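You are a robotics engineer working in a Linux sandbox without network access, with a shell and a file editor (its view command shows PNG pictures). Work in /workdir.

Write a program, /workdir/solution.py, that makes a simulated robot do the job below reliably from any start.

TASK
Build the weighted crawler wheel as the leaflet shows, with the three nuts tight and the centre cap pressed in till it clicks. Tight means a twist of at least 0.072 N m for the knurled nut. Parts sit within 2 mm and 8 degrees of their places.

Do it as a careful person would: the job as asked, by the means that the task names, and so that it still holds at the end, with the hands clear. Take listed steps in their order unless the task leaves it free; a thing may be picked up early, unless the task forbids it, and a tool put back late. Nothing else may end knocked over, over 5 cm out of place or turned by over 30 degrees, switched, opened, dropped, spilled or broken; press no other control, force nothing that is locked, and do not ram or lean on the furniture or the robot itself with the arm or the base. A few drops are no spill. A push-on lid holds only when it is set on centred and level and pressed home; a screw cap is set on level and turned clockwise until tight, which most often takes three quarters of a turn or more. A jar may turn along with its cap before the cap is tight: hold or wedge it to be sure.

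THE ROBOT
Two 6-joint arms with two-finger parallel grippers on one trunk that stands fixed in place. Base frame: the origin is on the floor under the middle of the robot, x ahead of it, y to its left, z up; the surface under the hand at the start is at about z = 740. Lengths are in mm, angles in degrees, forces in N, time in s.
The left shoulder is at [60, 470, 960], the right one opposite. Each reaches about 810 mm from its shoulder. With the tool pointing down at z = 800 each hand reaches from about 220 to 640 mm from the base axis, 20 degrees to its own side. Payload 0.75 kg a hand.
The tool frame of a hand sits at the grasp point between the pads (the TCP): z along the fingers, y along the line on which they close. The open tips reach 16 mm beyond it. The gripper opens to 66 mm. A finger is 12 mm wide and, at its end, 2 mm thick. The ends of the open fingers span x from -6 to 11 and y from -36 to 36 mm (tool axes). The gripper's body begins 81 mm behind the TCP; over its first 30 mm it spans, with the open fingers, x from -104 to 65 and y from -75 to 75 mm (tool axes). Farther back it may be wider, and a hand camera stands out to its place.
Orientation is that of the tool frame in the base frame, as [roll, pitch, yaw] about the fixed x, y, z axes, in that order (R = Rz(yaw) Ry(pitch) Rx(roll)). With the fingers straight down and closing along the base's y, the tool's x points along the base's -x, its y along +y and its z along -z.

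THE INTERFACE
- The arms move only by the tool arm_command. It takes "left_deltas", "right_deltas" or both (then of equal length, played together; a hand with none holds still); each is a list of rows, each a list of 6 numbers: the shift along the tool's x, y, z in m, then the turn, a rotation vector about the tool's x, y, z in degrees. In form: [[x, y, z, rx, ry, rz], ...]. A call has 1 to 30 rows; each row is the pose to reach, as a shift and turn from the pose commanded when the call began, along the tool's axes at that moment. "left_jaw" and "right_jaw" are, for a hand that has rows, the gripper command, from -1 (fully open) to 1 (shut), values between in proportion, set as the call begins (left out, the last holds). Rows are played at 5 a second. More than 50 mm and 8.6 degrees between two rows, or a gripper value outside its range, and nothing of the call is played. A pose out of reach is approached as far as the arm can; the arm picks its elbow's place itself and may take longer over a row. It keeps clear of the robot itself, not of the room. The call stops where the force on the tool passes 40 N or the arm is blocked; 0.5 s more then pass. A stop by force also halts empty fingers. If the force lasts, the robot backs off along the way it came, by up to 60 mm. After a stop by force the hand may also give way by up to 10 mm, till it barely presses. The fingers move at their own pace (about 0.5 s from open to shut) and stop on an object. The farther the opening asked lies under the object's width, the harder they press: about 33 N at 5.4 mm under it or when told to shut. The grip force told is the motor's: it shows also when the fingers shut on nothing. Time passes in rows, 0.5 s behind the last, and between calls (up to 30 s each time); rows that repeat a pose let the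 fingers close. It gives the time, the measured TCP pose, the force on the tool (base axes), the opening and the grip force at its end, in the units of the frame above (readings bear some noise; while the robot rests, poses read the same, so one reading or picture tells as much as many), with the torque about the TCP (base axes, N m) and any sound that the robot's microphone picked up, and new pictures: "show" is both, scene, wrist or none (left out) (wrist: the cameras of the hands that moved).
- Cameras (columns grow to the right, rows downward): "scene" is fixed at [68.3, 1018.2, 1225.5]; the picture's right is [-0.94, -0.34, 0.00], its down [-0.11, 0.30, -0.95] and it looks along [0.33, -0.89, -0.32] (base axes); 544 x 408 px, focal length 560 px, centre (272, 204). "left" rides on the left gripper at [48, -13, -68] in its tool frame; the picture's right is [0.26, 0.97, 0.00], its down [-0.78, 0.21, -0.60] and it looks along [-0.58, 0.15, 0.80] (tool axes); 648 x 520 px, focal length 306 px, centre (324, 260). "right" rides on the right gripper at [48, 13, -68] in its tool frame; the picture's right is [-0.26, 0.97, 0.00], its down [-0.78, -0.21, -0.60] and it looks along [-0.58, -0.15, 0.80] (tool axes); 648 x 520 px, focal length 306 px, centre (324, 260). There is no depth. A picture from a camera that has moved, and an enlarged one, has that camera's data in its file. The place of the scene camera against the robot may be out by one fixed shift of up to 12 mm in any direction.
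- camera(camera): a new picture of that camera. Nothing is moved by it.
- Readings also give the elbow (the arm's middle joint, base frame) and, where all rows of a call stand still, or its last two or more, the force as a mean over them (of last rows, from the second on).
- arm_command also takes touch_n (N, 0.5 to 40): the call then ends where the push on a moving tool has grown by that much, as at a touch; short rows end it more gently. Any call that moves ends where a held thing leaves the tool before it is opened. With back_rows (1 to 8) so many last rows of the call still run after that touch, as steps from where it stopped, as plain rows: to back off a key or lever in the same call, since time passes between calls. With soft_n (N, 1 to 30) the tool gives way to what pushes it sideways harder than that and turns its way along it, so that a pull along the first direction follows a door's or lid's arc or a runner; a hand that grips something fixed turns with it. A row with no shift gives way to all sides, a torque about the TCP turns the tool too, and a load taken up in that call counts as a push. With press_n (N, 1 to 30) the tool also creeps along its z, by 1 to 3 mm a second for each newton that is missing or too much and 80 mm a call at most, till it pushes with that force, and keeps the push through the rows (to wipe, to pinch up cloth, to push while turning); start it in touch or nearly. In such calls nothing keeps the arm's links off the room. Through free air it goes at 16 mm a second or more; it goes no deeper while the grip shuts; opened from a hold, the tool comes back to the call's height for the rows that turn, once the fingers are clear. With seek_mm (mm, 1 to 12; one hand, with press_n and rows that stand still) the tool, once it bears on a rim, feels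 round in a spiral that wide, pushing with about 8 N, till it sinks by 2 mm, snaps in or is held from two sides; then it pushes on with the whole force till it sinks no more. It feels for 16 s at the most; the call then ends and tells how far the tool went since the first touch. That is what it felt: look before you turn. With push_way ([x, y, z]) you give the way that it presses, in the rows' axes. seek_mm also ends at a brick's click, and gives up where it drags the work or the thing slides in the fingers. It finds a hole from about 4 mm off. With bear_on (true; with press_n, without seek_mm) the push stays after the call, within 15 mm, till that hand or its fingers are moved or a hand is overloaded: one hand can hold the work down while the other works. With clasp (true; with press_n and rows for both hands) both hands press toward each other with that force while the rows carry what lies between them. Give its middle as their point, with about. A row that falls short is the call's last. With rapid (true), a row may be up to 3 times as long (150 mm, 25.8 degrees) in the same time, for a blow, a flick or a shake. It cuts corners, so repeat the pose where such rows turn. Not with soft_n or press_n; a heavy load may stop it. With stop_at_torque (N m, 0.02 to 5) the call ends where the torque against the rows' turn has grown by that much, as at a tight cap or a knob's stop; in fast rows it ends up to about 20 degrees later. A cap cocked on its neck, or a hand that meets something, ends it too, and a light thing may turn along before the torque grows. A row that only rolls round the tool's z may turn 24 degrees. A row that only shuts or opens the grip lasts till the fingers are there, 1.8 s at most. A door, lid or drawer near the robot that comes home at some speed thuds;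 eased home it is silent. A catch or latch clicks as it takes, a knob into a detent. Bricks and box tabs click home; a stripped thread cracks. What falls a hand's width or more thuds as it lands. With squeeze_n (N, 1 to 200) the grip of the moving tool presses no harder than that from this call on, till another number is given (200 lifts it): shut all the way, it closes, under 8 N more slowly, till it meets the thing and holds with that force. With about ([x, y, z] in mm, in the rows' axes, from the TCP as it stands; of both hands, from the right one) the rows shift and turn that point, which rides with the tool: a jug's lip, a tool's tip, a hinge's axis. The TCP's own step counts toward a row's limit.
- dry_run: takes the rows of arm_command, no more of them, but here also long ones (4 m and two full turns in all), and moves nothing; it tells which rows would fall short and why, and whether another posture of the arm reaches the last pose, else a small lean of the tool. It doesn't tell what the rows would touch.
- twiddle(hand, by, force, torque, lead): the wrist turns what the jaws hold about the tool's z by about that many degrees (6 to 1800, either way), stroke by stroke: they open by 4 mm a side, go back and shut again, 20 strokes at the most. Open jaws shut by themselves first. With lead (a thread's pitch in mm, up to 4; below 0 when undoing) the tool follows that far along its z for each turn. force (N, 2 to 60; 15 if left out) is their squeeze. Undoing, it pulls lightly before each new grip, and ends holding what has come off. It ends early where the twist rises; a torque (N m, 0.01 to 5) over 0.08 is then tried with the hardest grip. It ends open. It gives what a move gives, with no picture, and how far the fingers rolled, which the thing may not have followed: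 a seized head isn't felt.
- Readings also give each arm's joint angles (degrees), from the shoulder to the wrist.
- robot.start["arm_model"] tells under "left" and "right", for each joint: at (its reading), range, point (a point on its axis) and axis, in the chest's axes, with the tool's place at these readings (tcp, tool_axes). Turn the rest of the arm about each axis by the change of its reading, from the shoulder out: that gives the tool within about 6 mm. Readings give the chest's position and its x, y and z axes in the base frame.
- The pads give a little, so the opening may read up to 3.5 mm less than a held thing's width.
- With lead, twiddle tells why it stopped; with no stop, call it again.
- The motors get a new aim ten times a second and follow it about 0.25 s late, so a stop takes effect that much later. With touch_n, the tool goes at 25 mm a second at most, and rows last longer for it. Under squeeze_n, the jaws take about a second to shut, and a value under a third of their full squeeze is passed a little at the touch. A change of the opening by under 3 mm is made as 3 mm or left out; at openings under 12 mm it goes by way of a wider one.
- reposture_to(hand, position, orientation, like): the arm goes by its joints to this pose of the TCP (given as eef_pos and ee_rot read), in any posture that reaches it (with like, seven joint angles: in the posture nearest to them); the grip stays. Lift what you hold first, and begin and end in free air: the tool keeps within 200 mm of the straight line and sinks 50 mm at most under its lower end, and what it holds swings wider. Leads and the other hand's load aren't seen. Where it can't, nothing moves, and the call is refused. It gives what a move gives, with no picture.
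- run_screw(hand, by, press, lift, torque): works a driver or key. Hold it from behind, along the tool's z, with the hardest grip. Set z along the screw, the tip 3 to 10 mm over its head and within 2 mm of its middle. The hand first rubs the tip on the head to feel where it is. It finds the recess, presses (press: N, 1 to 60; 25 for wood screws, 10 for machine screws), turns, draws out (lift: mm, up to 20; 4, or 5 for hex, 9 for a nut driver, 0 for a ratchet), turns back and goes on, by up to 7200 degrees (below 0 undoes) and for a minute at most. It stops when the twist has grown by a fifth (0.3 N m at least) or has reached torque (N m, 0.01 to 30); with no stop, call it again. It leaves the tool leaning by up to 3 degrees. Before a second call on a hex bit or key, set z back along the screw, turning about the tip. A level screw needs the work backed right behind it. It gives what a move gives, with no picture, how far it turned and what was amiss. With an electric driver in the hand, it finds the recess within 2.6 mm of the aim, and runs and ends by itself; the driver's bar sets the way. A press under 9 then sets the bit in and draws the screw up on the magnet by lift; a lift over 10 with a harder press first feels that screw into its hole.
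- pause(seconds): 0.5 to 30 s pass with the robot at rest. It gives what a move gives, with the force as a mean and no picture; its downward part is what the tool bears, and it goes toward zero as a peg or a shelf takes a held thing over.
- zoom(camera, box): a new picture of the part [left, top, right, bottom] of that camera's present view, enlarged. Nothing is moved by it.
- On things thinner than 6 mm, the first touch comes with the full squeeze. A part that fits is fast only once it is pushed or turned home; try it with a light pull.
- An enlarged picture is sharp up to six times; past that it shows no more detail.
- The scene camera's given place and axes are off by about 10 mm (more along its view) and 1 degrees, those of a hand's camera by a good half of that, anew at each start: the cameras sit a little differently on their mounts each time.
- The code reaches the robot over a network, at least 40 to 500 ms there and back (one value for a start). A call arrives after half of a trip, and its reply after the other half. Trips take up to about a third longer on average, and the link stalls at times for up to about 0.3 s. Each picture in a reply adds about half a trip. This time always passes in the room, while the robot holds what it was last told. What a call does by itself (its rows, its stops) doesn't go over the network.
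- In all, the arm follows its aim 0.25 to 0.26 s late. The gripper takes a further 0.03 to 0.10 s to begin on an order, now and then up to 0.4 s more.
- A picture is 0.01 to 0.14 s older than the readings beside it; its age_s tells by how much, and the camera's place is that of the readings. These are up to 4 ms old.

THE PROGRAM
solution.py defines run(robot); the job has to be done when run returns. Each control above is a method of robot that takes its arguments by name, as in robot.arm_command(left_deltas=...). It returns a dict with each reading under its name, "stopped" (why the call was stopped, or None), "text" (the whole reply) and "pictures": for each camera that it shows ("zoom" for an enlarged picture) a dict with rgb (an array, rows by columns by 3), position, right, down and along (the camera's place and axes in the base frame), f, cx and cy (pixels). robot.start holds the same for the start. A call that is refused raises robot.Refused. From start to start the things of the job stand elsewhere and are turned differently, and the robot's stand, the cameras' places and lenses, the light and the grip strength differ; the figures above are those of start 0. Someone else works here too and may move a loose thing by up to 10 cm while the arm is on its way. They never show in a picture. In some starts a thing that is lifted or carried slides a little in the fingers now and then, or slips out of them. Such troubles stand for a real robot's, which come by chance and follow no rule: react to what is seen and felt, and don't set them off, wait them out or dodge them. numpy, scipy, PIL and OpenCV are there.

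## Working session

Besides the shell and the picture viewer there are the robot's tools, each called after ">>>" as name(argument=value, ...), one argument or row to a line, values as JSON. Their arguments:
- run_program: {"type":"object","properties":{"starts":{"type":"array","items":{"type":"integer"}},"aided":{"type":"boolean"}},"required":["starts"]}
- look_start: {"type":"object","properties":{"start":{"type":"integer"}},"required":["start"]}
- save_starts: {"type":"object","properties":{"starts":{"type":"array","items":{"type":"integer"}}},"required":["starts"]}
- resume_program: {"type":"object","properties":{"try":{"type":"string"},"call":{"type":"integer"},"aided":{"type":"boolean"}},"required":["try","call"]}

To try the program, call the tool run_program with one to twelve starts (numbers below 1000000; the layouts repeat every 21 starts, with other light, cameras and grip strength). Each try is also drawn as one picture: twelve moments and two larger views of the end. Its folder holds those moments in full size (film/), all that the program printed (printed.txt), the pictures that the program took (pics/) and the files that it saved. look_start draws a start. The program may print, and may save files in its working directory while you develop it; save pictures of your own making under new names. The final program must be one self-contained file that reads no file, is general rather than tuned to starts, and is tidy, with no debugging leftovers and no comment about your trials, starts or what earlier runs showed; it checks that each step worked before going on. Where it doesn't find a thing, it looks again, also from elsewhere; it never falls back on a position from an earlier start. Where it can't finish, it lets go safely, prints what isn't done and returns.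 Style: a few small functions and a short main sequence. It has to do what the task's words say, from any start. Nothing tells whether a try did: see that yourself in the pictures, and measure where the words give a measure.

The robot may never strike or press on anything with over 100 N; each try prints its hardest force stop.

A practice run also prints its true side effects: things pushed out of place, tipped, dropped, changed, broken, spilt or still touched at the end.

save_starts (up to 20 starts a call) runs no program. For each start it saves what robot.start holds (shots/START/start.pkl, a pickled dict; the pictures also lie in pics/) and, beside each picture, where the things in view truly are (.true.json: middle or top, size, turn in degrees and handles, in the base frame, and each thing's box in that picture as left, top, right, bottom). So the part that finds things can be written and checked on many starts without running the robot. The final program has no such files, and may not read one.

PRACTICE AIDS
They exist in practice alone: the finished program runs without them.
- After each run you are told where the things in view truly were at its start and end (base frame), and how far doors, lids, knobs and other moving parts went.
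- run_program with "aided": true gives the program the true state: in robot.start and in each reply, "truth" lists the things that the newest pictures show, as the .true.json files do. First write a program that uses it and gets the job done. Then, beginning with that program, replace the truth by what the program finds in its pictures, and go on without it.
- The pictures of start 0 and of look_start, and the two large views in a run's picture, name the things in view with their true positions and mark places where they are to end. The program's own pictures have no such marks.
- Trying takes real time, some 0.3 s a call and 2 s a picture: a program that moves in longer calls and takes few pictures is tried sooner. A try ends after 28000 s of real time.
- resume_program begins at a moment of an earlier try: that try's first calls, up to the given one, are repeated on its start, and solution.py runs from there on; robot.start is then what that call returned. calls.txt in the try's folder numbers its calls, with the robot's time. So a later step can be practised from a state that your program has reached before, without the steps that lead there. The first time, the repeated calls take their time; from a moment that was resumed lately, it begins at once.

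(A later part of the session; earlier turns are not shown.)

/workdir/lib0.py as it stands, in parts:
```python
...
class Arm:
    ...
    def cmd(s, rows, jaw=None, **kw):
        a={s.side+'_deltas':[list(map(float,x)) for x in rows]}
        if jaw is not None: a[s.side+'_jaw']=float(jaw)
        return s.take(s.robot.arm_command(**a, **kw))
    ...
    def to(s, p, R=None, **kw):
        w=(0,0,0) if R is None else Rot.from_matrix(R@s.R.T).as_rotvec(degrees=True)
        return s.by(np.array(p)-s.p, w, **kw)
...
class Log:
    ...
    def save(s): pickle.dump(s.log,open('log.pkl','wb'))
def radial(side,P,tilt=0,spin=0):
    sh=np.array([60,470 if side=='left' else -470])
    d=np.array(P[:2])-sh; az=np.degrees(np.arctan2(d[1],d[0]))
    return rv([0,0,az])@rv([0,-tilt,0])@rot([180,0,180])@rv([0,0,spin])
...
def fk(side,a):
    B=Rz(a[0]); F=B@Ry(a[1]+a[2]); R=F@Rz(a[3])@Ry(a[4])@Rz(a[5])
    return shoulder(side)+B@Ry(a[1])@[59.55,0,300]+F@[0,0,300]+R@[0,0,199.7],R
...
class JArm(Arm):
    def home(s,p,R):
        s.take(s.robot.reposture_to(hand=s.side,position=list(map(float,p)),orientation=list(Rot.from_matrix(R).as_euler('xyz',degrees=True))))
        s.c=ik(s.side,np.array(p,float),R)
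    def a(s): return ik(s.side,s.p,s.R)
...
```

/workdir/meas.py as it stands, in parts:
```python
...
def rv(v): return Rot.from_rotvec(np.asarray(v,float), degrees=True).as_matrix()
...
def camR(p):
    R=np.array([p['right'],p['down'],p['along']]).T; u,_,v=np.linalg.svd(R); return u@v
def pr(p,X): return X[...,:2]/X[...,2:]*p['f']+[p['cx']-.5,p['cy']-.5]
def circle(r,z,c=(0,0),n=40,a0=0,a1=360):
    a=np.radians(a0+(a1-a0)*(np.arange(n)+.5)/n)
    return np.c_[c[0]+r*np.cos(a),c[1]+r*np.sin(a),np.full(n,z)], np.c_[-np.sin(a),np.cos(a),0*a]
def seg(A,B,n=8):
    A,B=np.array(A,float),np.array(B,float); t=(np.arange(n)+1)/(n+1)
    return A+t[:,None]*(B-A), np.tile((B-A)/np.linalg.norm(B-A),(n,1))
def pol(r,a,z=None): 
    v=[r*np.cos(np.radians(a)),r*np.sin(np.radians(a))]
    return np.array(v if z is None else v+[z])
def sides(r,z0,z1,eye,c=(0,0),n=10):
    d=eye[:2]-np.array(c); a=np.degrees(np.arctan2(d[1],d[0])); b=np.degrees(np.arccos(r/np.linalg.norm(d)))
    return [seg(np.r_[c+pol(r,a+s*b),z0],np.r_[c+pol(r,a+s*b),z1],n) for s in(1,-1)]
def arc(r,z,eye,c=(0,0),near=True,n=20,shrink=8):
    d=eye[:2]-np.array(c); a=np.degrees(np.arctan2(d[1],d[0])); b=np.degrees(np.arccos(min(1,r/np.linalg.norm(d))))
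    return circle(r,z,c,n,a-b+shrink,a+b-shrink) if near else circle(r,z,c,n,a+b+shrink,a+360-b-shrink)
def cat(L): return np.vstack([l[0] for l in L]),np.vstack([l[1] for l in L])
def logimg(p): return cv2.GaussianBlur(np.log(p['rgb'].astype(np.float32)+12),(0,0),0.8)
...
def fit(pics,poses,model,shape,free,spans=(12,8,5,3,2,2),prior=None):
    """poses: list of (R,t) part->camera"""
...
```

>>> run_program(
  starts=[1,8],
  aided=true,
)

```text
start 1: the program ran to its end; ended at 86 s after 67 calls; force stops 0; side effects: none; picture: runs/008_start1/film.png
truly, at the start (base frame, mm): wheel barrel middle [532.0, -49.0, 765.0], turned -105.0 degrees; brass slug middle [498.0, 179.0, 762.0], turned -90.0 degrees; brass slug middle [459.0, -155.0, 755.0], turned -13.0 degrees; brass slug middle [413.0, 127.0, 762.0], turned 23.0 degrees; brass slug middle [470.0, -28.0, 755.0], turned -154.0 degrees; brass slug middle [324.0, 135.0, 755.0], turned 111.0 degrees; brass slug middle [499.0, 14.0, 755.0], turned 35.0 degrees; hex hub middle [418.0, 227.0, 760.0], turned -18.0 degrees; spoked face middle [476.0, 331.0, 747.0], turned -124.0 degrees; crawler tyre middle [577.0, -229.0, 768.0], turned 8.0 degrees; bead ring middle [460.0, -246.0, 757.0], turned -90.0 degrees; knurled nut middle [660.0, -120.0, 745.0], turned -72.0 degrees; knurled nut middle [380.0, -328.0, 745.0], turned -103.0 degrees; centre cap middle [401.0, -160.0, 748.0], turned -113.0 degrees; wheel weight board middle [528.0, 169.0, 747.0], turned -90.0 degrees; wheel tyre board middle [528.0, -301.0, 747.0], turned -90.0 degrees
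truly, at the end (base frame, mm): wheel barrel middle [532.0, -49.0, 765.0], turned -105.0 degrees; brass slug middle [498.0, 179.0, 762.0], turned -90.0 degrees; brass slug middle [459.0, -155.0, 755.0], turned -13.0 degrees; brass slug middle [413.0, 127.0, 762.0], turned 23.0 degrees; brass slug middle [470.0, -28.0, 755.0], turned -154.0 degrees; brass slug middle [324.0, 135.0, 755.0], turned 111.0 degrees; brass slug middle [499.0, 14.0, 755.0], turned 35.0 degrees; hex hub middle [418.0, 227.0, 760.0], turned -18.0 degrees; spoked face middle [476.0, 331.0, 747.0], turned -124.0 degrees; crawler tyre middle [577.0, -229.0, 768.0], turned 8.0 degrees; bead ring middle [460.0, -246.0, 757.0], turned -90.0 degrees; knurled nut middle [660.0, -120.0, 745.0], turned -72.0 degrees; centre cap middle [401.0, -160.0, 748.0], turned -113.0 degrees; wheel weight board middle [528.0, 169.0, 747.0], turned -90.0 degrees; wheel tyre board middle [528.0, -301.0, 747.0], turned -90.0 degrees; leaflet middle [806.0, -55.0, 873.0], turned -88.0 degrees
2.2] [-0.07, 0.19, -0.06]
tri cmd [-1.5  1.5 -1.5 -1.5  1.5 -1.5] lag [-0.06 -0.47 -0.95 -0.31  0.16 -0.04] [-14.6 -12.5   2.1] [0.23, -0.08, -0.04]
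tri cmd [-1.2  1.2 -1.2 -1.2  1.2 -1.2] lag [ 0.22 -0.82 -0.55 -0.01 -0.19  0.23] [-2.6 -1.8  1.2] [-0.21, 0.13, 0.08]
tri cmd [-0.9  0.9 -0.9 -0.9  0.9 -0.9] lag [ 0.22 -1.07 -0.32 -0.13 -0.49  0.32] [-3.4 -2.   0.7] [-0.16, 0.02, 0.06]
tri cmd [-0.6  0.6 -0.6 -0.6  0.6 -0.6] lag [ 0.2  -1.43 -0.06 -0.17 -0.19  0.43] [12.5  9.7 -0.1] [-0.27, 0.1, 0.0]
tri cmd [-0.3  0.3 -0.3 -0.3  0.3 -0.3] lag [ 0.18 -1.73 -0.17 -0.07 -0.09  0.45] [15.5 12.2 -2. ] [-0.26, 0.14, 0.01]
tri cmd [0. 0. 0. 0. 0. 0.] lag [ 0.17 -2.01  0.1   0.24 -0.4  -0.11] [14.8 12.8 -4.6] [-0.1, -0.03, 0.04]
pre cmd [0. 0. 0. 0. 0. 0.] lag [ 0.06 -0.74 -0.93 -0.09 -0.13 -0.28] [-11.8 -11.2  -0.2] [0.26, -0.13, -0.06]
dither 0.5 cmd [0. 0. 0. 0. 0. 0.] lag [ 0.03 -0.79 -0.54 -0.04 -0.27  0.11] [-9.  -8.   1.1] [0.0, -0.11, 0.07]
pre cmd [0. 0. 0. 0. 0. 0.] lag [ 0.02 -1.89 -0.6   0.05  0.18  0.43] [18.6 16.2 -4.6] [-0.25, 0.1, 0.04]
dither 0.5 cmd [0. 0. 0. 0. 0. 0.] lag [ 0.01 -1.73 -0.7  -0.03 -0.07  0.1 ] [ 6.7  5.4 -3.4] [-0.09, 0.2, 0.0]
pre cmd [0. 0. 0. 0. 0. 0.] lag [ 0.2  -0.54 -1.12 -0.37  0.05  0.2 ] [-12.9 -11.7  -0.6] [0.24, -0.16, -0.02]
dither 1 cmd [0. 0. 0. 0. 0. 0.] lag [ 0.   -0.67 -0.68  0.01 -0.05 -0.03] [-2.3 -2.9  2.6] [-0.2, 0.08, 0.01]
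pre cmd [0. 0. 0. 0. 0. 0.] lag [ 0.03 -1.87  0.05 -0.13 -0.28  0.08] [13.3 12.3 -2.2] [-0.19, 0.08, 0.01]
dither 1 cmd [0. 0. 0. 0. 0. 0.] lag [ 0.02 -1.74 -0.67  0.09 -0.19  0.03] [-2.7 -2.9 -3.3] [0.05, -0.03, -0.02]
pre cmd [0. 0. 0. 0. 0. 0.] lag [ 0.13 -0.72 -0.75 -0.   -0.02  0.  ] [-14.  -13.4   0. ] [0.21, -0.11, -0.04]
dither 1.5 cmd [0. 0. 0. 0. 0. 0.] lag [ 0.06 -0.79 -0.85 -0.05 -0.05 -0.13] [-10.2  -9.   -1.3] [0.11, -0.23, 0.03]
pre cmd [0. 0. 0. 0. 0. 0.] lag [-0.04 -1.85 -0.4   0.29 -0.15  0.32] [14.8 14.4 -4.2] [-0.21, 0.1, 0.0]
dither 1.5 cmd [0. 0. 0. 0. 0. 0.] lag [ 0.01 -1.43 -0.55  0.01 -0.32 -0.03] [-8.7 -8.1 -2.8] [0.24, -0.14, 0.0]
pre cmd [0. 0. 0. 0. 0. 0.] lag [ 0.08 -0.58 -1.22 -0.11  0.09  0.02] [-12.4 -11.5  -0.7] [0.2, -0.12, -0.04]
pause cmd [0. 0. 0. 0. 0. 0.] lag [ 0.06 -0.6  -1.01 -0.1   0.01 -0.  ] [-9.5 -8.6 -0.4] [0.19, -0.09, -0.05]
pause cmd [0. 0. 0. 0. 0. 0.] lag [ 0.06 -0.58 -1.02 -0.1   0.1  -0.  ] [-6.3 -6.9  0.7] [0.17, -0.09, -0.04]
pause cmd [0. 0. 0. 0. 0. 0.] lag [ 0.05 -0.62 -0.92 -0.09  0.04 -0.01] [-6.3 -4.1  0. ] [0.14, -0.06, -0.03]

start 8: the program ran to its end; ended at 73 s after 67 calls; force stops 0; side effects: none; picture: runs/008_start8/film.png
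truly, at the start (base frame, mm): wheel barrel middle [543.0, -44.0, 765.0], turned -107.0 degrees; brass slug middle [501.0, 214.0, 762.0], turned -90.0 degrees; brass slug middle [436.0, 25.0, 755.0], turned -40.0 degrees; brass slug middle [451.0, 339.0, 745.0], turned 1.0 degrees; brass slug middle [607.0, -67.0, 755.0], turned -110.0 degrees; brass slug middle [646.0, 133.0, 762.0], turned -26.0 degrees; brass slug middle [428.0, 189.0, 762.0], turned -125.0 degrees; hex hub middle [604.0, 288.0, 760.0], turned -41.0 degrees; spoked face middle [412.0, 106.0, 752.0], turned -146.0 degrees; crawler tyre middle [577.0, -312.0, 768.0], turned 0.0 degrees; bead ring middle [435.0, -189.0, 757.0], turned -89.0 degrees; knurled nut middle [455.0, -249.0, 752.0], turned 91.0 degrees; knurled nut middle [388.0, -249.0, 752.0], turned 82.0 degrees; knurled nut middle [426.0, -55.0, 745.0], turned -22.0 degrees; centre cap middle [386.0, 38.0, 748.0], turned -22.0 degrees; wheel weight board middle [531.0, 204.0, 747.0], turned -90.0 degrees
truly, at the end (base frame, mm): wheel barrel middle [543.0, -44.0, 765.0], turned -107.0 degrees; brass slug middle [501.0, 214.0, 762.0], turned -90.0 degrees; brass slug middle [436.0, 25.0, 755.0], turned -40.0 degrees; brass slug middle [451.0, 339.0, 745.0], turned 1.0 degrees; brass slug middle [607.0, -67.0, 755.0], turned -110.0 degrees; brass slug middle [646.0, 133.0, 762.0], turned -26.0 degrees; brass slug middle [428.0, 189.0, 762.0], turned -125.0 degrees; hex hub middle [604.0, 288.0, 760.0], turned -41.0 degrees; spoked face middle [412.0, 106.0, 752.0], turned -146.0 degrees; crawler tyre middle [577.0, -312.0, 768.0], turned 0.0 degrees; bead ring middle [435.0, -189.0, 757.0], turned -89.0 degrees; knurled nut middle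 [388.0, -249.0, 752.0], turned 82.0 degrees; knurled nut middle [426.0, -55.0, 745.0], turned -22.0 degrees; centre cap middle [386.0, 38.0, 748.0], turned -22.0 degrees; wheel tyre board middle [504.0, -244.0, 747.0], turned -89.0 degrees; leaflet middle [772.0, 16.0, 873.0], turned -92.0 degrees
.9   1.7] [0.25, -0.12, -0.05]
tri cmd [-1.5  1.5 -1.5 -1.5  1.5 -1.5] lag [-0.16 -0.6  -0.69  0.08 -0.07 -0.38] [-17.1 -15.3   0.9] [0.22, -0.14, -0.05]
tri cmd [-1.2  1.2 -1.2 -1.2  1.2 -1.2] lag [ 0.12 -1.12  0.01  0.25 -0.14 -0.04] [6.7 6.4 1.6] [-0.22, 0.17, 0.04]
tri cmd [-0.9  0.9 -0.9 -0.9  0.9 -0.9] lag [ 0.1  -1.38  0.22  0.12 -0.51  0.11] [6.4 5.5 0.4] [-0.24, 0.13, 0.03]
tri cmd [-0.6  0.6 -0.6 -0.6  0.6 -0.6] lag [ 0.01 -1.68  0.08  0.46 -0.38  0.02] [ 1.7  0.7 -1.7] [0.03, -0.17, 0.01]
tri cmd [-0.3  0.3 -0.3 -0.3  0.3 -0.3] lag [ 0.13 -1.99  0.13  0.1  -0.33  0.24] [15.2 12.8 -3. ] [-0.16, 0.2, 0.02]
tri cmd [0. 0. 0. 0. 0. 0.] lag [ 0.13 -2.25  0.31  0.11 -0.56  0.24] [12.6 10.6 -2.7] [-0.26, 0.12, 0.04]
pre cmd [0. 0. 0. 0. 0. 0.] lag [ 0.07 -0.9  -0.26 -0.06 -0.34 -0.09] [-14.2 -13.8   0.9] [0.23, -0.14, -0.05]
dither 0.5 cmd [0. 0. 0. 0. 0. 0.] lag [ 0.01 -0.96 -0.35  0.04 -0.4  -0.12] [-1.8 -3.   0.5] [0.03, 0.11, -0.03]
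pre cmd [0. 0. 0. 0. 0. 0.] lag [-0.13 -1.94  0.24  0.01 -0.3   0.23] [13.7 12.6 -1.6] [-0.23, 0.12, 0.05]
dither 0.5 cmd [0. 0. 0. 0. 0. 0.] lag [-0.14 -1.89 -0.66  0.19  0.25 -0.26] [15.4 13.5 -3.5] [-0.06, 0.09, -0.03]
pre cmd [0. 0. 0. 0. 0. 0.] lag [ 0.12 -0.75 -1.74 -0.29  0.69 -0.01] [-8.6 -7.8 -1.6] [0.23, -0.12, -0.05]
dither 1 cmd [0. 0. 0. 0. 0. 0.] lag [-0.   -1.02 -1.14  0.17  0.37 -0.21] [-5.3 -4.8 -0.8] [-0.03, 0.09, -0.01]
pre cmd [0. 0. 0. 0. 0. 0.] lag [-0.11 -2.1  -0.32  0.46 -0.18  0.09] [19.8 18.2 -5.2] [-0.21, 0.15, 0.07]
dither 1 cmd [0. 0. 0. 0. 0. 0.] lag [-0.08 -1.75 -0.63  0.12  0.08 -0.06] [ 6.8  5.6 -3.4] [-0.05, -0.03, 0.0]
pre cmd [0. 0. 0. 0. 0. 0.] lag [ 0.1  -1.05 -0.53 -0.07  0.08 -0.34] [-14.2 -12.3   0.1] [0.23, -0.21, -0.04]
dither 1.5 cmd [0. 0. 0. 0. 0. 0.] lag [-0.02 -1.03 -0.61  0.09 -0.36  0.01] [-12.9 -11.7  -0.5] [0.22, -0.16, -0.02]
pre cmd [0. 0. 0. 0. 0. 0.] lag [-0.1  -2.15  0.32  0.33 -0.37 -0.11] [15.3 14.3 -2.5] [-0.26, 0.14, 0.03]
dither 1.5 cmd [0. 0. 0. 0. 0. 0.] lag [-0.09 -1.5   0.03  0.17 -0.33 -0.2 ] [ 1.9  2.2 -0.7] [-0.11, -0.02, 0.0]
pre cmd [0. 0. 0. 0. 0. 0.] lag [-0.03 -1.13 -0.54  0.07  0.07 -0.45] [-7.5 -7.1  0.1] [0.12, 0.01, -0.02]
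pause cmd [0. 0. 0. 0. 0. 0.] lag [-0.03 -1.18 -0.36  0.07 -0.06 -0.45] [-6.5 -5.3  0. ] [0.11, 0.0, -0.03]
pause cmd [0. 0. 0. 0. 0. 0.] lag [-0.02 -1.18 -0.39  0.06  0.07 -0.44] [-4.4 -4.5  0.1] [0.09, -0.02, -0.07]
pause cmd [0. 0. 0. 0. 0. 0.] lag [-0.   -1.21 -0.3   0.01  0.01 -0.3 ] [-4.1 -1.8  0. ] [0.08, 0.0, -0.06]
```

```bash
cd /workdir; ls runs; cat runs/$(ls runs | tail -2 | head -1)/printed.txt | cut -c1-170
```

```text
002_start1
004_start0
005_start0
006_start0
007_start1
008_start1
008_start8
home cmd [0. 0. 0. 0. 0. 0.] lag [-0.03 -0.36 -0.16  0.16 -0.18 -0.16] [2.1 2.5 3.5] [-0.15, 0.16, 0.02]
tri cmd [0. 0. 0. 0. 0. 0.] lag [-0.03 -0.36 -0.26  0.16 -0.08 -0.16] [2.6 1.5 3.2] [-0.19, 0.22, -0.01]
tri cmd [ 0.3 -0.3  0.3  0.3 -0.3  0.3] lag [ 0.09 -0.81 -0.04  0.41 -0.25  0.01] [6.4 4.5 2.7] [-0.24, 0.13, 0.04]
tri cmd [ 0.6 -0.6  0.6  0.6 -0.6  0.6] lag [ 0.2  -1.13  0.22  0.25 -0.48  0.23] [6.2 4.8 1.3] [-0.1, 0.02, 0.07]
tri cmd [ 0.9 -0.9  0.9  0.9 -0.9  0.9] lag [ 0.15 -1.39 -0.04  0.19 -0.27  0.44] [11.3 10.2 -1. ] [-0.26, 0.11, 0.06]
tri cmd [ 1.2 -1.2  1.2  1.2 -1.2  1.2] lag [ 0.06 -1.64 -0.51  0.22  0.19 -0.09] [15.2 13.9 -2.2] [-0.25, 0.14, 0.05]
tri cmd [ 1.5 -1.5  1.5  1.5 -1.5  1.5] lag [ 0.06 -1.91 -0.28  0.45 -0.06 -0.12] [14.  13.8 -4.7] [0.04, -0.19, 0.06]
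tri cmd [ 1.2 -1.2  1.2  1.2 -1.2  1.2] lag [-0.15 -1.51 -0.7  -0.03  0.26 -0.22] [ 4.2  4.5 -2.9] [0.17, -0.16, -0.02]
tri cmd [ 0.9 -0.9  0.9  0.9 -0.9  0.9] lag [-0.24 -1.18 -1.    0.18  0.52 -0.57] [ 7.3  6.1 -3.1] [0.14, -0.04, -0.09]
tri cmd [ 0.6 -0.6  0.6  0.6 -0.6  0.6] lag [-0.17 -1.   -1.04 -0.01  0.06 -0.41] [-6.1 -5.5 -1.5] [0.15, -0.04, -0.09]
tri cmd [ 0.3 -0.3  0.3  0.3 -0.3  0.3] lag [-0.07 -0.68 -0.94 -0.12 -0.17  0.1 ] [-13.  -12.3   0.2] [0.23, -0.15, -0.01]
tri cmd [ 0.  0.  0. -0.  0. -0.] lag [-0.12 -0.38 -1.15 -0.19  0.13 -0.02] [-13.1 -12.5   2.1] [0.05, 0.04, -0.06]
tri cmd [-0.3  0.3 -0.3 -0.3  0.3 -0.3] lag [-0.04 -0.44 -1.   -0.19  0.24 -0.06] [-1.5 -1.4  1.7] [-0.08, 0.24, -0.03]
tri cmd [-0.6  0.6 -0.6 -0.6  0.6 -0.6] lag [-0.16 -0.46 -0.93  0.15  0.01 -0.21] [-16.4 -12.8   1.5] [0.22, -0.11, 0.0]
tri cmd [-0.9  0.9 -0.9 -0.9  0.9 -0.9] lag [-0.09 -0.66 -0.54 -0.22 -0.28 -0.01] [-15.3 -13.9   1.8] [0.21, -0.18, -0.03]
tri cmd [-1.2  1.2 -1.2 -1.2  1.2 -1.2] lag [-0.06 -0.64 -0.59 -0.36 -0.24  0.09] [-7.1 -7.3  2.2] [-0.07, 0.19, -0.06]
tri cmd [-1.5  1.5 -1.5 -1.5  1.5 -1.5] lag [-0.06 -0.47 -0.95 -0.31  0.16 -0.04] [-14.6 -12.5   2.1] [0.23, -0.08, -0.04]
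tri cmd [-1.2  1.2 -1.2 -1.2  1.2 -1.2] lag [ 0.22 -0.82 -0.55 -0.01 -0.19  0.23] [-2.6 -1.8  1.2] [-0.21, 0.13, 0.08]
tri cmd [-0.9  0.9 -0.9 -0.9  0.9 -0.9] lag [ 0.22 -1.07 -0.32 -0.13 -0.49  0.32] [-3.4 -2.   0.7] [-0.16, 0.02, 0.06]
tri cmd [-0.6  0.6 -0.6 -0.6  0.6 -0.6] lag [ 0.2  -1.43 -0.06 -0.17 -0.19  0.43] [12.5  9.7 -0.1] [-0.27, 0.1, 0.0]
tri cmd [-0.3  0.3 -0.3 -0.3  0.3 -0.3] lag [ 0.18 -1.73 -0.17 -0.07 -0.09  0.45] [15.5 12.2 -2. ] [-0.26, 0.14, 0.01]
tri cmd [0. 0. 0. 0. 0. 0.] lag [ 0.17 -2.01  0.1   0.24 -0.4  -0.11] [14.8 12.8 -4.6] [-0.1, -0.03, 0.04]
pre cmd [0. 0. 0. 0. 0. 0.] lag [ 0.06 -0.74 -0.93 -0.09 -0.13 -0.28] [-11.8 -11.2  -0.2] [0.26, -0.13, -0.06]
dither 0.5 cmd [0. 0. 0. 0. 0. 0.] lag [ 0.03 -0.79 -0.54 -0.04 -0.27  0.11] [-9.  -8.   1.1] [0.0, -0.11, 0.07]
pre cmd [0. 0. 0. 0. 0. 0.] lag [ 0.02 -1.89 -0.6   0.05  0.18  0.43] [18.6 16.2 -4.6] [-0.25, 0.1, 0.04]
dither 0.5 cmd [0. 0. 0. 0. 0. 0.] lag [ 0.01 -1.73 -0.7  -0.03 -0.07  0.1 ] [ 6.7  5.4 -3.4] [-0.09, 0.2, 0.0]
pre cmd [0. 0. 0. 0. 0. 0.] lag [ 0.2  -0.54 -1.12 -0.37  0.05  0.2 ] [-12.9 -11.7  -0.6] [0.24, -0.16, -0.02]
dither 1 cmd [0. 0. 0. 0. 0. 0.] lag [ 0.   -0.67 -0.68  0.01 -0.05 -0.03] [-2.3 -2.9  2.6] [-0.2, 0.08, 0.01]
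pre cmd [0. 0. 0. 0. 0. 0.] lag [ 0.03 -1.87  0.05 -0.13 -0.28  0.08] [13.3 12.3 -2.2] [-0.19, 0.08, 0.01]
dither 1 cmd [0. 0. 0. 0. 0. 0.] lag [ 0.02 -1.74 -0.67  0.09 -0.19  0.03] [-2.7 -2.9 -3.3] [0.05, -0.03, -0.02]
pre cmd [0. 0. 0. 0. 0. 0.] lag [ 0.13 -0.72 -0.75 -0.   -0.02  0.  ] [-14.  -13.4   0. ] [0.21, -0.11, -0.04]
dither 1.5 cmd [0. 0. 0. 0. 0. 0.] lag [ 0.06 -0.79 -0.85 -0.05 -0.05 -0.13] [-10.2  -9.   -1.3] [0.11, -0.23, 0.03]
pre cmd [0. 0. 0. 0. 0. 0.] lag [-0.04 -1.85 -0.4   0.29 -0.15  0.32] [14.8 14.4 -4.2] [-0.21, 0.1, 0.0]
dither 1.5 cmd [0. 0. 0. 0. 0. 0.] lag [ 0.01 -1.43 -0.55  0.01 -0.32 -0.03] [-8.7 -8.1 -2.8] [0.24, -0.14, 0.0]
pre cmd [0. 0. 0. 0. 0. 0.] lag [ 0.08 -0.58 -1.22 -0.11  0.09  0.02] [-12.4 -11.5  -0.7] [0.2, -0.12, -0.04]
pause cmd [0. 0. 0. 0. 0. 0.] lag [ 0.06 -0.6  -1.01 -0.1   0.01 -0.  ] [-9.5 -8.6 -0.4] [0.19, -0.09, -0.05]
pause cmd [0. 0. 0. 0. 0. 0.] lag [ 0.06 -0.58 -1.02 -0.1   0.1  -0.  ] [-6.3 -6.9  0.7] [0.17, -0.09, -0.04]
pause cmd [0. 0. 0. 0. 0. 0.] lag [ 0.05 -0.62 -0.92 -0.09  0.04 -0.01] [-6.3 -4.1  0. ] [0.14, -0.06, -0.03]
```

```bash
cd /workdir; cat > an1.py <<'E'
import sys
exec(open('lib0.py').read())
def jac(side,a):
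    p,R=fk(side,a); J=[]
    for j in range(6):
        b=np.array(a,float); b[j]+=.01; p2,R2=fk(side,b)
        J.append(np.r_[(p2-p)/1000,Rot.from_matrix(R2@R.T).as_rotvec()]/np.radians(.01))
    return np.array(J).T
log=pickle.load(open(sys.argv[1]+'/log.pkl','rb'))
for n,kw,r in log[3:]:
    if n=='zoom' : continue
    q=np.array(r['right_joint angles'])[[0,1,3,4,5,6]]
    F=r.get('right_mean force',r['right_ft_force'])
    tau=jac('right',q).T@np.r_[r['right_ft_force'],r['right_moment']]
    print('%.1f'%r['clock'],r['tag'][[0,1,2,4]].round(1),(r['tag']-q).round(1),tau)
E
python3 an1.py runs/008_start8 | sed -n '1,40p'
```

```text
4.7 [41.4 54.2 49.8 54.1] [ 0.  -0.2 -0.4  0.   0.1  0. ] [ 0.26 -2.24 -1.77  0.14 -0.59  0.03]
5.9 [41.7 53.9 50.1 53.8] [ 0.2 -0.8 -0.   0.2 -0.7  0.2] [-0.15  1.65  5.18 -0.16  3.98 -0.1 ]
7.1 [42.  53.6 50.4 53.5] [ 0.1 -1.2  0.3  0.3 -0.4  0.2] [-0.11 -0.55  0.23 -0.11  0.35 -0.07]
8.3 [42.3 53.3 50.7 53.2] [ 0.  -1.5 -0.1  0.4 -0.2  0.2] [-0.05 -1.32 -3.95 -0.08 -2.95 -0.05]
9.5 [42.6 53.  51.  52.9] [ 0.1 -1.8  0.2  0.2 -0.4  0.5] [ 0.19  0.51 -0.68 -0.08 -0.85 -0.09]
10.7 [42.9 52.7 51.3 52.6] [ 0.  -2.1 -0.3  0.3 -0.  -0.1] [ 0.06  1.34 -1.66 -0.09 -2.06 -0.06]
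11.9 [42.6 53.  51.  52.9] [-0.1 -1.8 -0.7 -0.1  0.1 -0.2] [ 0.03  2.37  1.56 -0.06  0.34 -0.01]
13.1 [42.3 53.3 50.7 53.2] [-0.1 -1.4 -0.6 -0.4 -0.2  0.3] [-0.19  3.28  3.54  0.04  1.75  0.1 ]
14.3 [42.  53.6 50.4 53.5] [ 0.  -1.1 -0.9 -0.3  0.1  0.3] [-0.03  2.87  3.78  0.06  2.23  0.02]
15.5 [41.7 53.9 50.1 53.8] [-0.2 -0.8 -1.2 -0.3  0.2  0.2] [-0.34  2.83  4.44 -0.06  2.76  0.05]
16.7 [41.4 54.2 49.8 54.1] [-0.2 -0.6 -0.4 -0.2 -0.4  0. ] [0.07 2.17 5.27 0.1  3.85 0.06]
17.9 [41.1 54.5 49.5 54.4] [-0.1 -0.3 -0.7 -0.1  0.2 -0.2] [ 0.54 -1.12  0.04  0.26  0.62  0.09]
19.1 [40.8 54.8 49.2 54.7] [-0.2 -0.4 -0.7 -0.1 -0.2 -0.2] [0.21 1.51 4.85 0.19 3.75 0.07]
20.3 [40.5 55.1 48.9 55. ] [-0.1 -0.5 -0.8 -0.2 -0.1 -0.2] [-0.29  2.15  5.2   0.03  3.81  0.08]
21.5 [40.2 55.4 48.6 55.3] [-0.2 -0.3 -1.  -0.2 -0.  -0.2] [-0.04  2.08  5.33  0.16  3.99  0.09]
22.7 [39.9 55.7 48.3 55.6] [-0.2 -0.6 -0.6  0.  -0.2 -0.3] [-0.59  2.63  5.57 -0.    4.03  0.08]
23.9 [40.2 55.4 48.6 55.3] [ 0.1 -1.  -0.2  0.2 -0.   0. ] [ 0.45 -2.14 -2.77  0.01 -1.58 -0.06]
25.1 [40.5 55.1 48.9 55. ] [ 0.1 -1.3  0.2  0.1 -0.4  0.2] [ 0.08 -1.27 -2.14 -0.1  -1.36 -0.06]
26.3 [40.8 54.8 49.2 54.7] [ 0.  -1.6 -0.   0.4 -0.4  0.1] [-0.36  0.67 -0.01 -0.18 -0.36 -0.04]
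27.5 [41.1 54.5 49.5 54.4] [ 0.1 -1.9  0.1  0.1 -0.3  0.2] [-0.16 -0.88 -4.04 -0.05 -3.28 -0.02]
28.7 [41.4 54.2 49.8 54.1] [ 0.1 -2.2  0.3  0.1 -0.6  0.3] [-0.18 -0.55 -3.23 -0.18 -2.66 -0.08]
29.9 [42.9 52.7 51.3 52.6] [-0.1 -2.6  0.3  0.3 -0.6  0. ] [-0.19 -0.36 -5.42 -0.1  -4.67 -0.06]
30.9 [41.4 54.2 49.8 54.1] [ 0.1 -0.9 -0.1  0.  -0.5 -0.1] [-0.69  1.98  4.66 -0.07  3.38  0.07]
34.1 [41.4 54.2 49.8 54.1] [ 0.  -0.9 -0.3  0.1 -0.4 -0.1] [-0.71  0.22  0.77 -0.07  0.65  0.06]
35.1 [39.9 55.7 48.3 55.6] [ 0.1 -0.3 -1.2 -0.4  0.4  0.2] [-0.19  1.68  4.9   0.05  3.77  0.04]
36.1 [41.4 54.2 49.8 54.1] [-0.1 -1.9  0.3  0.  -0.4  0.2] [ 0.28 -1.54 -4.18 -0.04 -3.14 -0.08]
39.4 [41.4 54.2 49.8 54.1] [-0.1 -1.9 -0.6  0.1  0.2 -0.1] [-0.08 -0.85 -4.25  0.01 -3.51  0.03]
40.4 [42.9 52.7 51.3 52.6] [-0.1 -2.3 -0.3  0.2 -0.  -0.1] [-0.08  0.33 -4.33 -0.12 -3.94 -0.08]
41.4 [41.4 54.2 49.8 54.1] [ 0.1 -0.7 -1.7 -0.4  0.6  0.1] [-0.15  2.5   3.49  0.07  2.04  0.08]
44.6 [41.4 54.2 49.8 54.1] [ 0.  -1.  -1.1  0.2  0.3 -0.2] [-0.07  1.66  2.31  0.02  1.48  0.02]
45.6 [39.9 55.7 48.3 55.6] [ 0.2 -0.5 -0.7 -0.3 -0.   0.1] [-0.34  1.82  5.05  0.06  3.85  0.09]
46.6 [41.4 54.2 49.8 54.1] [-0.1 -2.1 -0.1  0.4 -0.3  0.1] [ 0.42 -0.61 -5.22  0.01 -4.47 -0.09]
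49.9 [41.4 54.2 49.8 54.1] [-0.1 -1.8 -0.5  0.2 -0.  -0.1] [-0.19  0.82 -1.18 -0.11 -1.42 -0.02]
50.9 [42.9 52.7 51.3 52.6] [ 0.  -2.5  0.3  0.1 -0.4  0.1] [ 0.69  1.03 -2.67  0.12 -2.92 -0.03]
52.0 [41.4 54.2 49.8 54.1] [ 0.1 -1.  -0.6 -0.1  0.2 -0.2] [0.05 2.36 4.68 0.06 3.2  0.05]
55.2 [41.4 54.2 49.8 54.1] [-0.1 -1.  -0.5  0.1 -0.4  0. ] [-0.16  2.59  4.58  0.03  3.04  0.04]
56.2 [39.9 55.7 48.3 55.6] [ 0.1 -0.6 -0.6 -0.1 -0.2 -0.3] [0.04 1.8  4.68 0.2  3.61 0.1 ]
57.2 [41.4 54.2 49.8 54.1] [-0.1 -2.1  0.5  0.3 -0.5  0. ] [ 0.41 -1.3  -4.45 -0.02 -3.49 -0.06]
60.6 [41.4 54.2 49.8 54.1] [-0.1 -1.5  0.1  0.2 -0.4 -0.2] [ 0.25  0.08 -0.46 -0.03 -0.43 -0.03]
61.6 [42.9 52.7 51.3 52.6] [-0.1 -2.8  0.7  0.2 -0.7  0.1] [ 0.24 -0.74 -5.38 -0.02 -4.5  -0.08]
```

```bash
cd /workdir; cat >> meas.py <<'E'
def tensor(img,blur):
    gx=cv2.Sobel(img,cv2.CV_32F,1,0)/8; gy=cv2.Sobel(img,cv2.CV_32F,0,1)/8
    S=np.dstack([(gx*gx).sum(2),(gx*gy).sum(2),(gy*gy).sum(2)]); m=np.sqrt(S[...,0]+S[...,2])[...,None]
    S=S/(m*m+.03**2)
    return cv2.GaussianBlur(np.dstack([S[...,0]-S[...,2],2*S[...,1]]),(0,0),blur)
def coarse(p,cands,model,shape,rng=50,step=3):
    S=tensor(logimg(p),step*.8); S=np.pad(S,((400,400),(400,400),(0,0))); best=(-9,)
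    g=np.arange(-rng,rng+1,step); 
    for R,t in cands:
        X,T=model(shape,-R.T@t); X=X[::2];T=T[::2]; uv=pr(p,X@R.T+t); d=pr(p,(X+.01*T)@R.T+t)-uv; a=2*np.arctan2(-d[:,0],d[:,1])
        sc=0
        for (u,v),c,s in zip(np.round(uv).astype(int)+400,np.cos(a),np.sin(a)):
            if min(u,v)<rng or u>S.shape[1]-rng-1 or v>S.shape[0]-rng-1: continue
            W=S[v-rng:v+rng+1:step,u-rng:u+rng+1:step]; sc=sc+W[...,0]*c+W[...,1]*s
        j,i=np.unravel_index(np.argmax(sc),sc.shape); 
        if sc[j,i]/len(X)>best[0]: best=(sc[j,i]/len(X),R,t+np.array([g[i],g[j],0])*t[2]/p['f'])
    return best
def barrel(s,eye):
    H=s['H']
    L=[circle(s['R'],H,n=90)]+[circle(s['h'],H,pol(s['rh'],30+60*k),30) for k in range(6)]
    L+=[seg(pol(s['hex']/.866,60*k,H),pol(s['hex']/.866,60*k+60,H)) for k in range(6)]
    for k in range(3):
        c=pol(s['rs'],120*k)
        L+=sides(s['sr'],H+1,H+12,eye,c)+sides(s['tr'],44,48,eye,c,5)+[circle(s['tip'],s['top'],c,16),arc(s['sr'],H,eye,c,n=6)]
    return cat(L)
SB=dict(H=25.7,R=27.5,h=6.04,rh=17.65,hex=6.48,rs=23.2,sr=1.8,tr=2.03,tip=1.09,top=51)
def Rz(a): return rv([0,0,a])
E
cat > m2.py <<'E'
from meas import *
import sys
log=pickle.load(open(sys.argv[1]+'/log.pkl','rb'))
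B=[t for t in log[0][2]['truth'] if t['name']=='wheel barrel'][0]; print(B)
pose=None
for n,kw,r in log:
    if n!='zoom': continue
    p=r['pictures']['zoom']; C=camR(p)
    if pose is None:
        c=np.array(B['centre'][:2]+[740.])
        b=coarse(p,[(C.T@Rz(y),C.T@(c-p['position'])*k) for y in range(0,120,5) for k in(.92,.96,1,1.04,1.08)],barrel,SB,120,4); pose=b[1:]; print(b[0])
    else: pose=(C.T@Rw,C.T@(tw-p['position']))
    (pose,),_,e=fit([p],[pose],barrel,SB,[],(10,8,5,3,2))
    Rw=C@pose[0]; tw=p['position']+C@pose[1]
    print(p['position'],'top',tw+Rw[:,2]*25,'up',np.degrees(Rw[:2,2]),'yaw %.2f e %.2f'%(np.degrees(np.arctan2(Rw[1,0],Rw[0,0])),e))
E
python3 m2.py runs/008_start8;python3 m2.py runs/008_start1 | sed -n '1,3p;8p;18p'
```

```text
{'name': 'wheel barrel', 'centre': [543.0, -44.0, 765.0], 'size': [64.0, 64.0, 51.0], 'yaw': -107.0, 'tilt': 0, 'foot_top_z': [740.0, 791.0]}
0.40381816714865243
[480.5 -80.7 869.4] top [541.49 -35.69 761.37] up [-1.19 -0.95] yaw 102.55 e 0.35
[479.2 -80.9 867.2] top [541.37 -35.99 761.35] up [-1.1  -0.88] yaw 102.58 e 0.33
[476.6 -76.6 866.6] top [541.43 -36.1  761.44] up [-1.17 -0.96] yaw 102.58 e 0.34
[473.3 -74.2 862.9] top [541.59 -35.98 761.46] up [-1.12 -0.97] yaw 102.56 e 0.34
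[470.9 -71.9 863.1] top [541.3  -36.16 761.53] up [-1.08 -0.98] yaw 102.57 e 0.38
[466.5 -69.  858.9] top [541.29 -36.16 761.66] up [-1.07 -1.01] yaw 102.68 e 0.37
[467.4 -71.  859.3] top [541.31 -36.3  761.73] up [-1.05 -1.  ] yaw 102.64 e 0.36
[469.8 -73.4 861.6] top [541.51 -36.24 761.77] up [-1.1  -0.95] yaw 102.57 e 0.39
[473.1 -77.1 861.5] top [541.39 -36.24 761.56] up [-1.09 -0.89] yaw 102.53 e 0.38
[474.4 -79.  861.7] top [541.42 -36.06 761.6 ] up [-1.05 -0.88] yaw 102.57 e 0.36
[478.2 -81.3 866.1] top [541.34 -36.39 761.38] up [-1.08 -0.91] yaw 102.55 e 0.36
[481.9 -83.7 865.9] top [541.54 -36.14 761.37] up [-1.1  -0.82] yaw 102.56 e 0.33
[483.1 -87.1 863.2] top [541.32 -36.14 761.41] up [-1.07 -0.86] yaw 102.59 e 0.33
[486.2 -91.  860.8] top [541.47 -36.44 761.39] up [-1.12 -0.79] yaw 102.58 e 0.36
[487.5 -93.4 859.4] top [541.44 -36.26 761.29] up [-1.13 -0.85] yaw 102.60 e 0.37
[491.  -96.3 857.5] top [541.2  -36.21 761.32] up [-1.18 -0.78] yaw 102.56 e 0.38
[491.7 -95.3 857.1] top [541.28 -36.27 761.36] up [-1.09 -0.79] yaw 102.61 e 0.32
[488.8 -91.9 856.9] top [541.36 -36.25 761.47] up [-1.18 -0.85] yaw 102.63 e 0.39
[485.7 -89.6 855. ] top [541.3  -36.44 761.35] up [-1.07 -0.82] yaw 102.62 e 0.38
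[483.2 -87.2 853.5] top [541.33 -36.61 761.49] up [-1.11 -0.78] yaw 102.53 e 0.37
[480.5 -84.1 853.5] top [541.25 -36.55 761.3 ] up [-1.07 -0.87] yaw 102.64 e 0.34
{'name': 'wheel barrel', 'centre': [532.0, -49.0, 765.0], 'size': [64.0, 64.0, 51.0], 'yaw': -105.0, 'tilt': 0, 'foot_top_z': [740.0, 791.0]}
0.31417110813354676
[470.6 -87.5 869.9] top [525.84 -44.13 766.01] up [-1.48  2.68] yaw 105.16 e 0.30
[456.6 -75.7 862.3] top [525.69 -43.75 766.86] up [-1.45  2.55] yaw 105.19 e 0.31
[ 480.7 -102.8  857.9] top [525.4  -43.54 765.13] up [-1.51  2.71] yaw 105.24 e 0.31
```

```bash
cd /workdir; cat >> lib0.py <<'E'
_out=open('dbg.txt','w')
def print(*a):
    _out.write(' '.join(str(x) for x in a)+'\n'); _out.flush()
E
cat > t1.py <<'E'
def run(robot):
    robot=Log(robot)
    R=JArm(robot,'right')
    P=np.array([440,-90,880.]); Rr=radial('right',P,0)
    R.to(P+[0,0,20],Rr); R.home(P,Rr); c0=R.c.copy()
    def pr(tag): print(tag,R.p-P,np.array(R.r.get('right_mean force',R.f)).round(1),R.c-R.a(),R.r['clock'])
    pr('home')
    for i in range(3): R.cmd([[0]*6]*5); pr('zero')
    for i in range(6): R.cmd([[0,0,1e-5,0,0,0]]*5); pr('tiny')
    for i in range(6): R.cmd([[0,0,1e-3,0,0,0]]+[[0]*6]*5); pr('blip z')
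    for i in range(6): R.cmd([[0,0,0,0,0,1]]+[[0]*6]*5); pr('blip roll')
    for i in range(6): R.cmd([[0,0.01,0,0,0,0]]*2+[[0]*6]*5); pr('y10')
    for i in range(6): R.cmd([[0.01,0,0,0,0,0]]*2+[[0]*6]*5); pr('x10')
    for i in range(6): R.cmd([[0,0,-0.02,0,0,0]]*2+[[0,0,-0.02+k*.002,0,0,0] for k in range(11)]+[[0]*6]*3); pr('z20')
    robot.save()
E
cat lib0.py t1.py > solution.py
```

```text
(no output)
```

>>> run_program(
  starts=[1],
)

```text
start 1: the program ran to its end; ended at 93 s after 41 calls; force stops 0; side effects: none; picture: runs/009_start1/film.png
truly, at the start (base frame, mm): wheel barrel middle [532.0, -49.0, 765.0], turned -105.0 degrees; brass slug middle [498.0, 179.0, 762.0], turned -90.0 degrees; brass slug middle [459.0, -155.0, 755.0], turned -13.0 degrees; brass slug middle [413.0, 127.0, 762.0], turned 23.0 degrees; brass slug middle [470.0, -28.0, 755.0], turned -154.0 degrees; brass slug middle [324.0, 135.0, 755.0], turned 111.0 degrees; brass slug middle [499.0, 14.0, 755.0], turned 35.0 degrees; hex hub middle [418.0, 227.0, 760.0], turned -18.0 degrees; spoked face middle [476.0, 331.0, 747.0], turned -124.0 degrees; crawler tyre middle [577.0, -229.0, 768.0], turned 8.0 degrees; bead ring middle [460.0, -246.0, 757.0], turned -90.0 degrees; knurled nut middle [660.0, -120.0, 745.0], turned -72.0 degrees; knurled nut middle [380.0, -328.0, 745.0], turned -103.0 degrees; centre cap middle [401.0, -160.0, 748.0], turned -113.0 degrees; wheel weight board middle [528.0, 169.0, 747.0], turned -90.0 degrees; wheel tyre board middle [528.0, -301.0, 747.0], turned -90.0 degrees
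truly, at the end (base frame, mm): wheel barrel middle [532.0, -49.0, 765.0], turned -105.0 degrees; brass slug middle [498.0, 179.0, 762.0], turned -90.0 degrees; brass slug middle [459.0, -155.0, 755.0], turned -13.0 degrees; brass slug middle [413.0, 127.0, 762.0], turned 23.0 degrees; brass slug middle [470.0, -28.0, 755.0], turned -154.0 degrees; brass slug middle [324.0, 135.0, 755.0], turned 111.0 degrees; brass slug middle [499.0, 14.0, 755.0], turned 35.0 degrees; hex hub middle [418.0, 227.0, 760.0], turned -18.0 degrees; spoked face middle [476.0, 331.0, 747.0], turned -124.0 degrees; crawler tyre middle [577.0, -229.0, 768.0], turned 8.0 degrees; bead ring middle [460.0, -246.0, 757.0], turned -90.0 degrees; centre cap middle [401.0, -160.0, 748.0], turned -113.0 degrees; wheel tyre board middle [528.0, -301.0, 747.0], turned -90.0 degrees; wheel weight board middle [528.0, 169.0, 747.0], turned -90.0 degrees; leaflet middle [806.0, -55.0, 873.0], turned -88.0 degrees; blue phase lead middle [604.0, 367.0, 750.0]
```

```bash
cd /workdir; cat runs/$(ls runs | tail -1)/dbg.txt | cut -c1-170
```

```text
home [ 0.1 -1.2 -3.3] [1.8 2.2 3.8] [ 0.06 -0.33 -0.05  0.1  -0.03 -0.16] 3.5
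zero [-0.3 -1.7 -4.4] [2.3 2.5 4.3] [ 0.07 -0.23 -0.43  0.1   0.27 -0.15] 5.3
zero [-0.4 -1.7 -4.9] [1.9 1.4 4. ] [ 0.06 -0.33 -0.36  0.1   0.19 -0.16] 7.1
zero [-0.6 -1.9 -5.4] [1.3 1.  3.3] [ 0.06 -0.37 -0.38  0.1   0.15 -0.16] 9.0
tiny [-0.9 -1.9 -5.7] [0.7 0.5 3.3] [ 0.04 -0.34 -0.5   0.1   0.24 -0.18] 10.8
tiny [-1.  -2.  -6.1] [0.2 0.1 3. ] [ 0.04 -0.41 -0.44  0.1   0.15 -0.18] 12.5
tiny [-1.2 -2.2 -6.3] [-0.1 -0.2  2.8] [ 0.04 -0.35 -0.59  0.1   0.24 -0.18] 14.3
tiny [-1.3 -2.2 -6.7] [-0.3 -0.3  2.3] [ 0.03 -0.36 -0.65  0.1   0.31 -0.19] 16.1
tiny [-1.3 -2.2 -7.2] [-0.5 -0.6  2.4] [ 0.03 -0.47 -0.55  0.1   0.22 -0.19] 17.9
tiny [-1.4 -2.2 -7.4] [-0.7 -1.1  2. ] [ 0.02 -0.47 -0.6   0.1   0.26 -0.1 ] 19.7
blip z [-1.4 -2.2 -7.7] [-3.2 -3.4  1.9] [ 0.02 -0.48 -0.63  0.1   0.31 -0.1 ] 21.7
blip z [-1.5 -2.4 -7.9] [3.2 2.8 2.9] [ 0.03 -0.44 -0.74  0.1   0.38 -0.09] 23.6
blip z [-1.7 -2.5 -8.3] [1.8 1.8 2.1] [ 0.02 -0.5  -0.71  0.1   0.31 -0.1 ] 25.6
blip z [-1.7 -2.4 -8.4] [-5.5 -5.6  0.5] [ 0.02 -0.52 -0.69  0.1   0.31 -0.11] 27.6
blip z [-1.5 -2.1 -8.4] [-4.8 -5.   1. ] [ 0.01 -0.61 -0.54  0.1   0.24 -0.11] 29.6
blip z [-1.6 -2.  -8.6] [-4.2 -4.5  0.8] [-0.01 -0.62 -0.56  0.1   0.27 -0.13] 31.5
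blip roll [-1.7 -1.9 -8.7] [-2.6 -2.   0.6] [ 0.02 -0.62 -0.56  0.    0.29  0.02] 33.5
blip roll [-1.9 -1.8 -8.8] [-2.  -2.1  0.6] [-0.01 -0.61 -0.6  -0.    0.32 -0.3 ] 35.5
blip roll [-1.9 -2.2 -8.8] [-4.9 -4.8  0.3] [ 0.02 -0.71 -0.42 -0.01  0.03 -0.27] 37.4
blip roll [-2.3 -2.1 -9.2] [-2.5 -2.   0.7] [-0.01 -0.68 -0.55 -0.    0.14 -0.11] 39.4
blip roll [-2.4 -2.  -9.4] [-2.3 -2.   0.5] [ 0.01 -0.69 -0.57 -0.11  0.17 -0.37] 41.4
blip roll [-2.8 -2.4 -9.3] [-11.7 -11.5  -1.3] [ 0.01 -0.72 -0.51 -0.1  -0.07  0.03] 43.3
y10 [-2.5 -2.5 -9.3] [-2.6 -2.3  1. ] [ 0.04 -0.76 -0.44 -0.1  -0.1   0.06] 45.5
y10 [-2.8 -2.3 -9.4] [-2.3 -2.2  1.2] [-0.   -0.74 -0.48 -0.1  -0.07  0.02] 47.6
y10 [-2.6 -2.4 -9.5] [-2.9 -2.3  1.3] [ 0.02 -0.68 -0.61 -0.1   0.1   0.04] 49.9
y10 [-2.5 -2.2 -9.6] [1.  0.9 1.8] [ 0.01 -0.74 -0.53 -0.1   0.07  0.04] 52.0
y10 [-2.3 -2.5 -9.8] [-2.  -1.8  0.1] [ 0.05 -0.73 -0.58 -0.1   0.11 -0.02] 54.2
y10 [-2.5 -2.3 -9.8] [-1.8 -1.8  0.1] [ 0.06 -0.73 -0.58 -0.21  0.11  0.  ] 56.4
x10 [-3.8 -3.9 -8.9] [-12.4 -12.6  -0.9] [ 0.04 -0.12 -1.54 -0.1   0.56  0.07] 58.6
x10 [-3.3 -3.4 -8.9] [-12.7 -12.4  -0.9] [ 0.04 -0.28 -1.24 -0.1   0.42  0.07] 60.7
x10 [-3.5 -3.7 -9.2] [-12.5 -12.5  -0.8] [ 0.05 -0.22 -1.42 -0.1   0.53  0.08] 62.9
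x10 [-3.3 -3.5 -8.6] [-12.4 -12.2  -0.8] [ 0.05 -0.25 -1.24 -0.1   0.39  0.07] 65.1
x10 [-3.3 -3.5 -9.1] [-12.4 -12.5  -1.2] [ 0.05 -0.28 -1.28 -0.1   0.46  0.07] 67.2
x10 [-3.  -3.3 -9. ] [-12.4 -12.3  -1.2] [ 0.06 -0.44 -0.97 -0.1   0.21 -0.02] 69.4
z20 [-0.6 -0.6 -3.6] [2.7 2.2 4.5] [ 0.04 -0.41  0.05 -0.1  -0.14 -0.04] 73.4
z20 [-1.1 -1.  -4.8] [3.4 3.3 4.4] [-0.01 -0.41 -0.2  -0.    0.   -0.11] 77.3
z20 [-0.9 -0.9 -4.1] [3.5 3.6 3.9] [ 0.   -0.42 -0.04 -0.   -0.15 -0.1 ] 81.3
z20 [-1.3 -1.4 -5.9] [3.9 4.  3.8] [ 0.01 -0.45 -0.33 -0.    0.08 -0.09] 85.3
z20 [-0.3 -0.6 -4.1] [2.7 2.7 4.6] [ 0.02 -0.49  0.09 -0.   -0.1  -0.08] 89.3
z20 [-0.8 -0.7 -5. ] [3.4 3.2 4.4] [-0.01 -0.52 -0.03 -0.   -0.05 -0.11] 93.2
```

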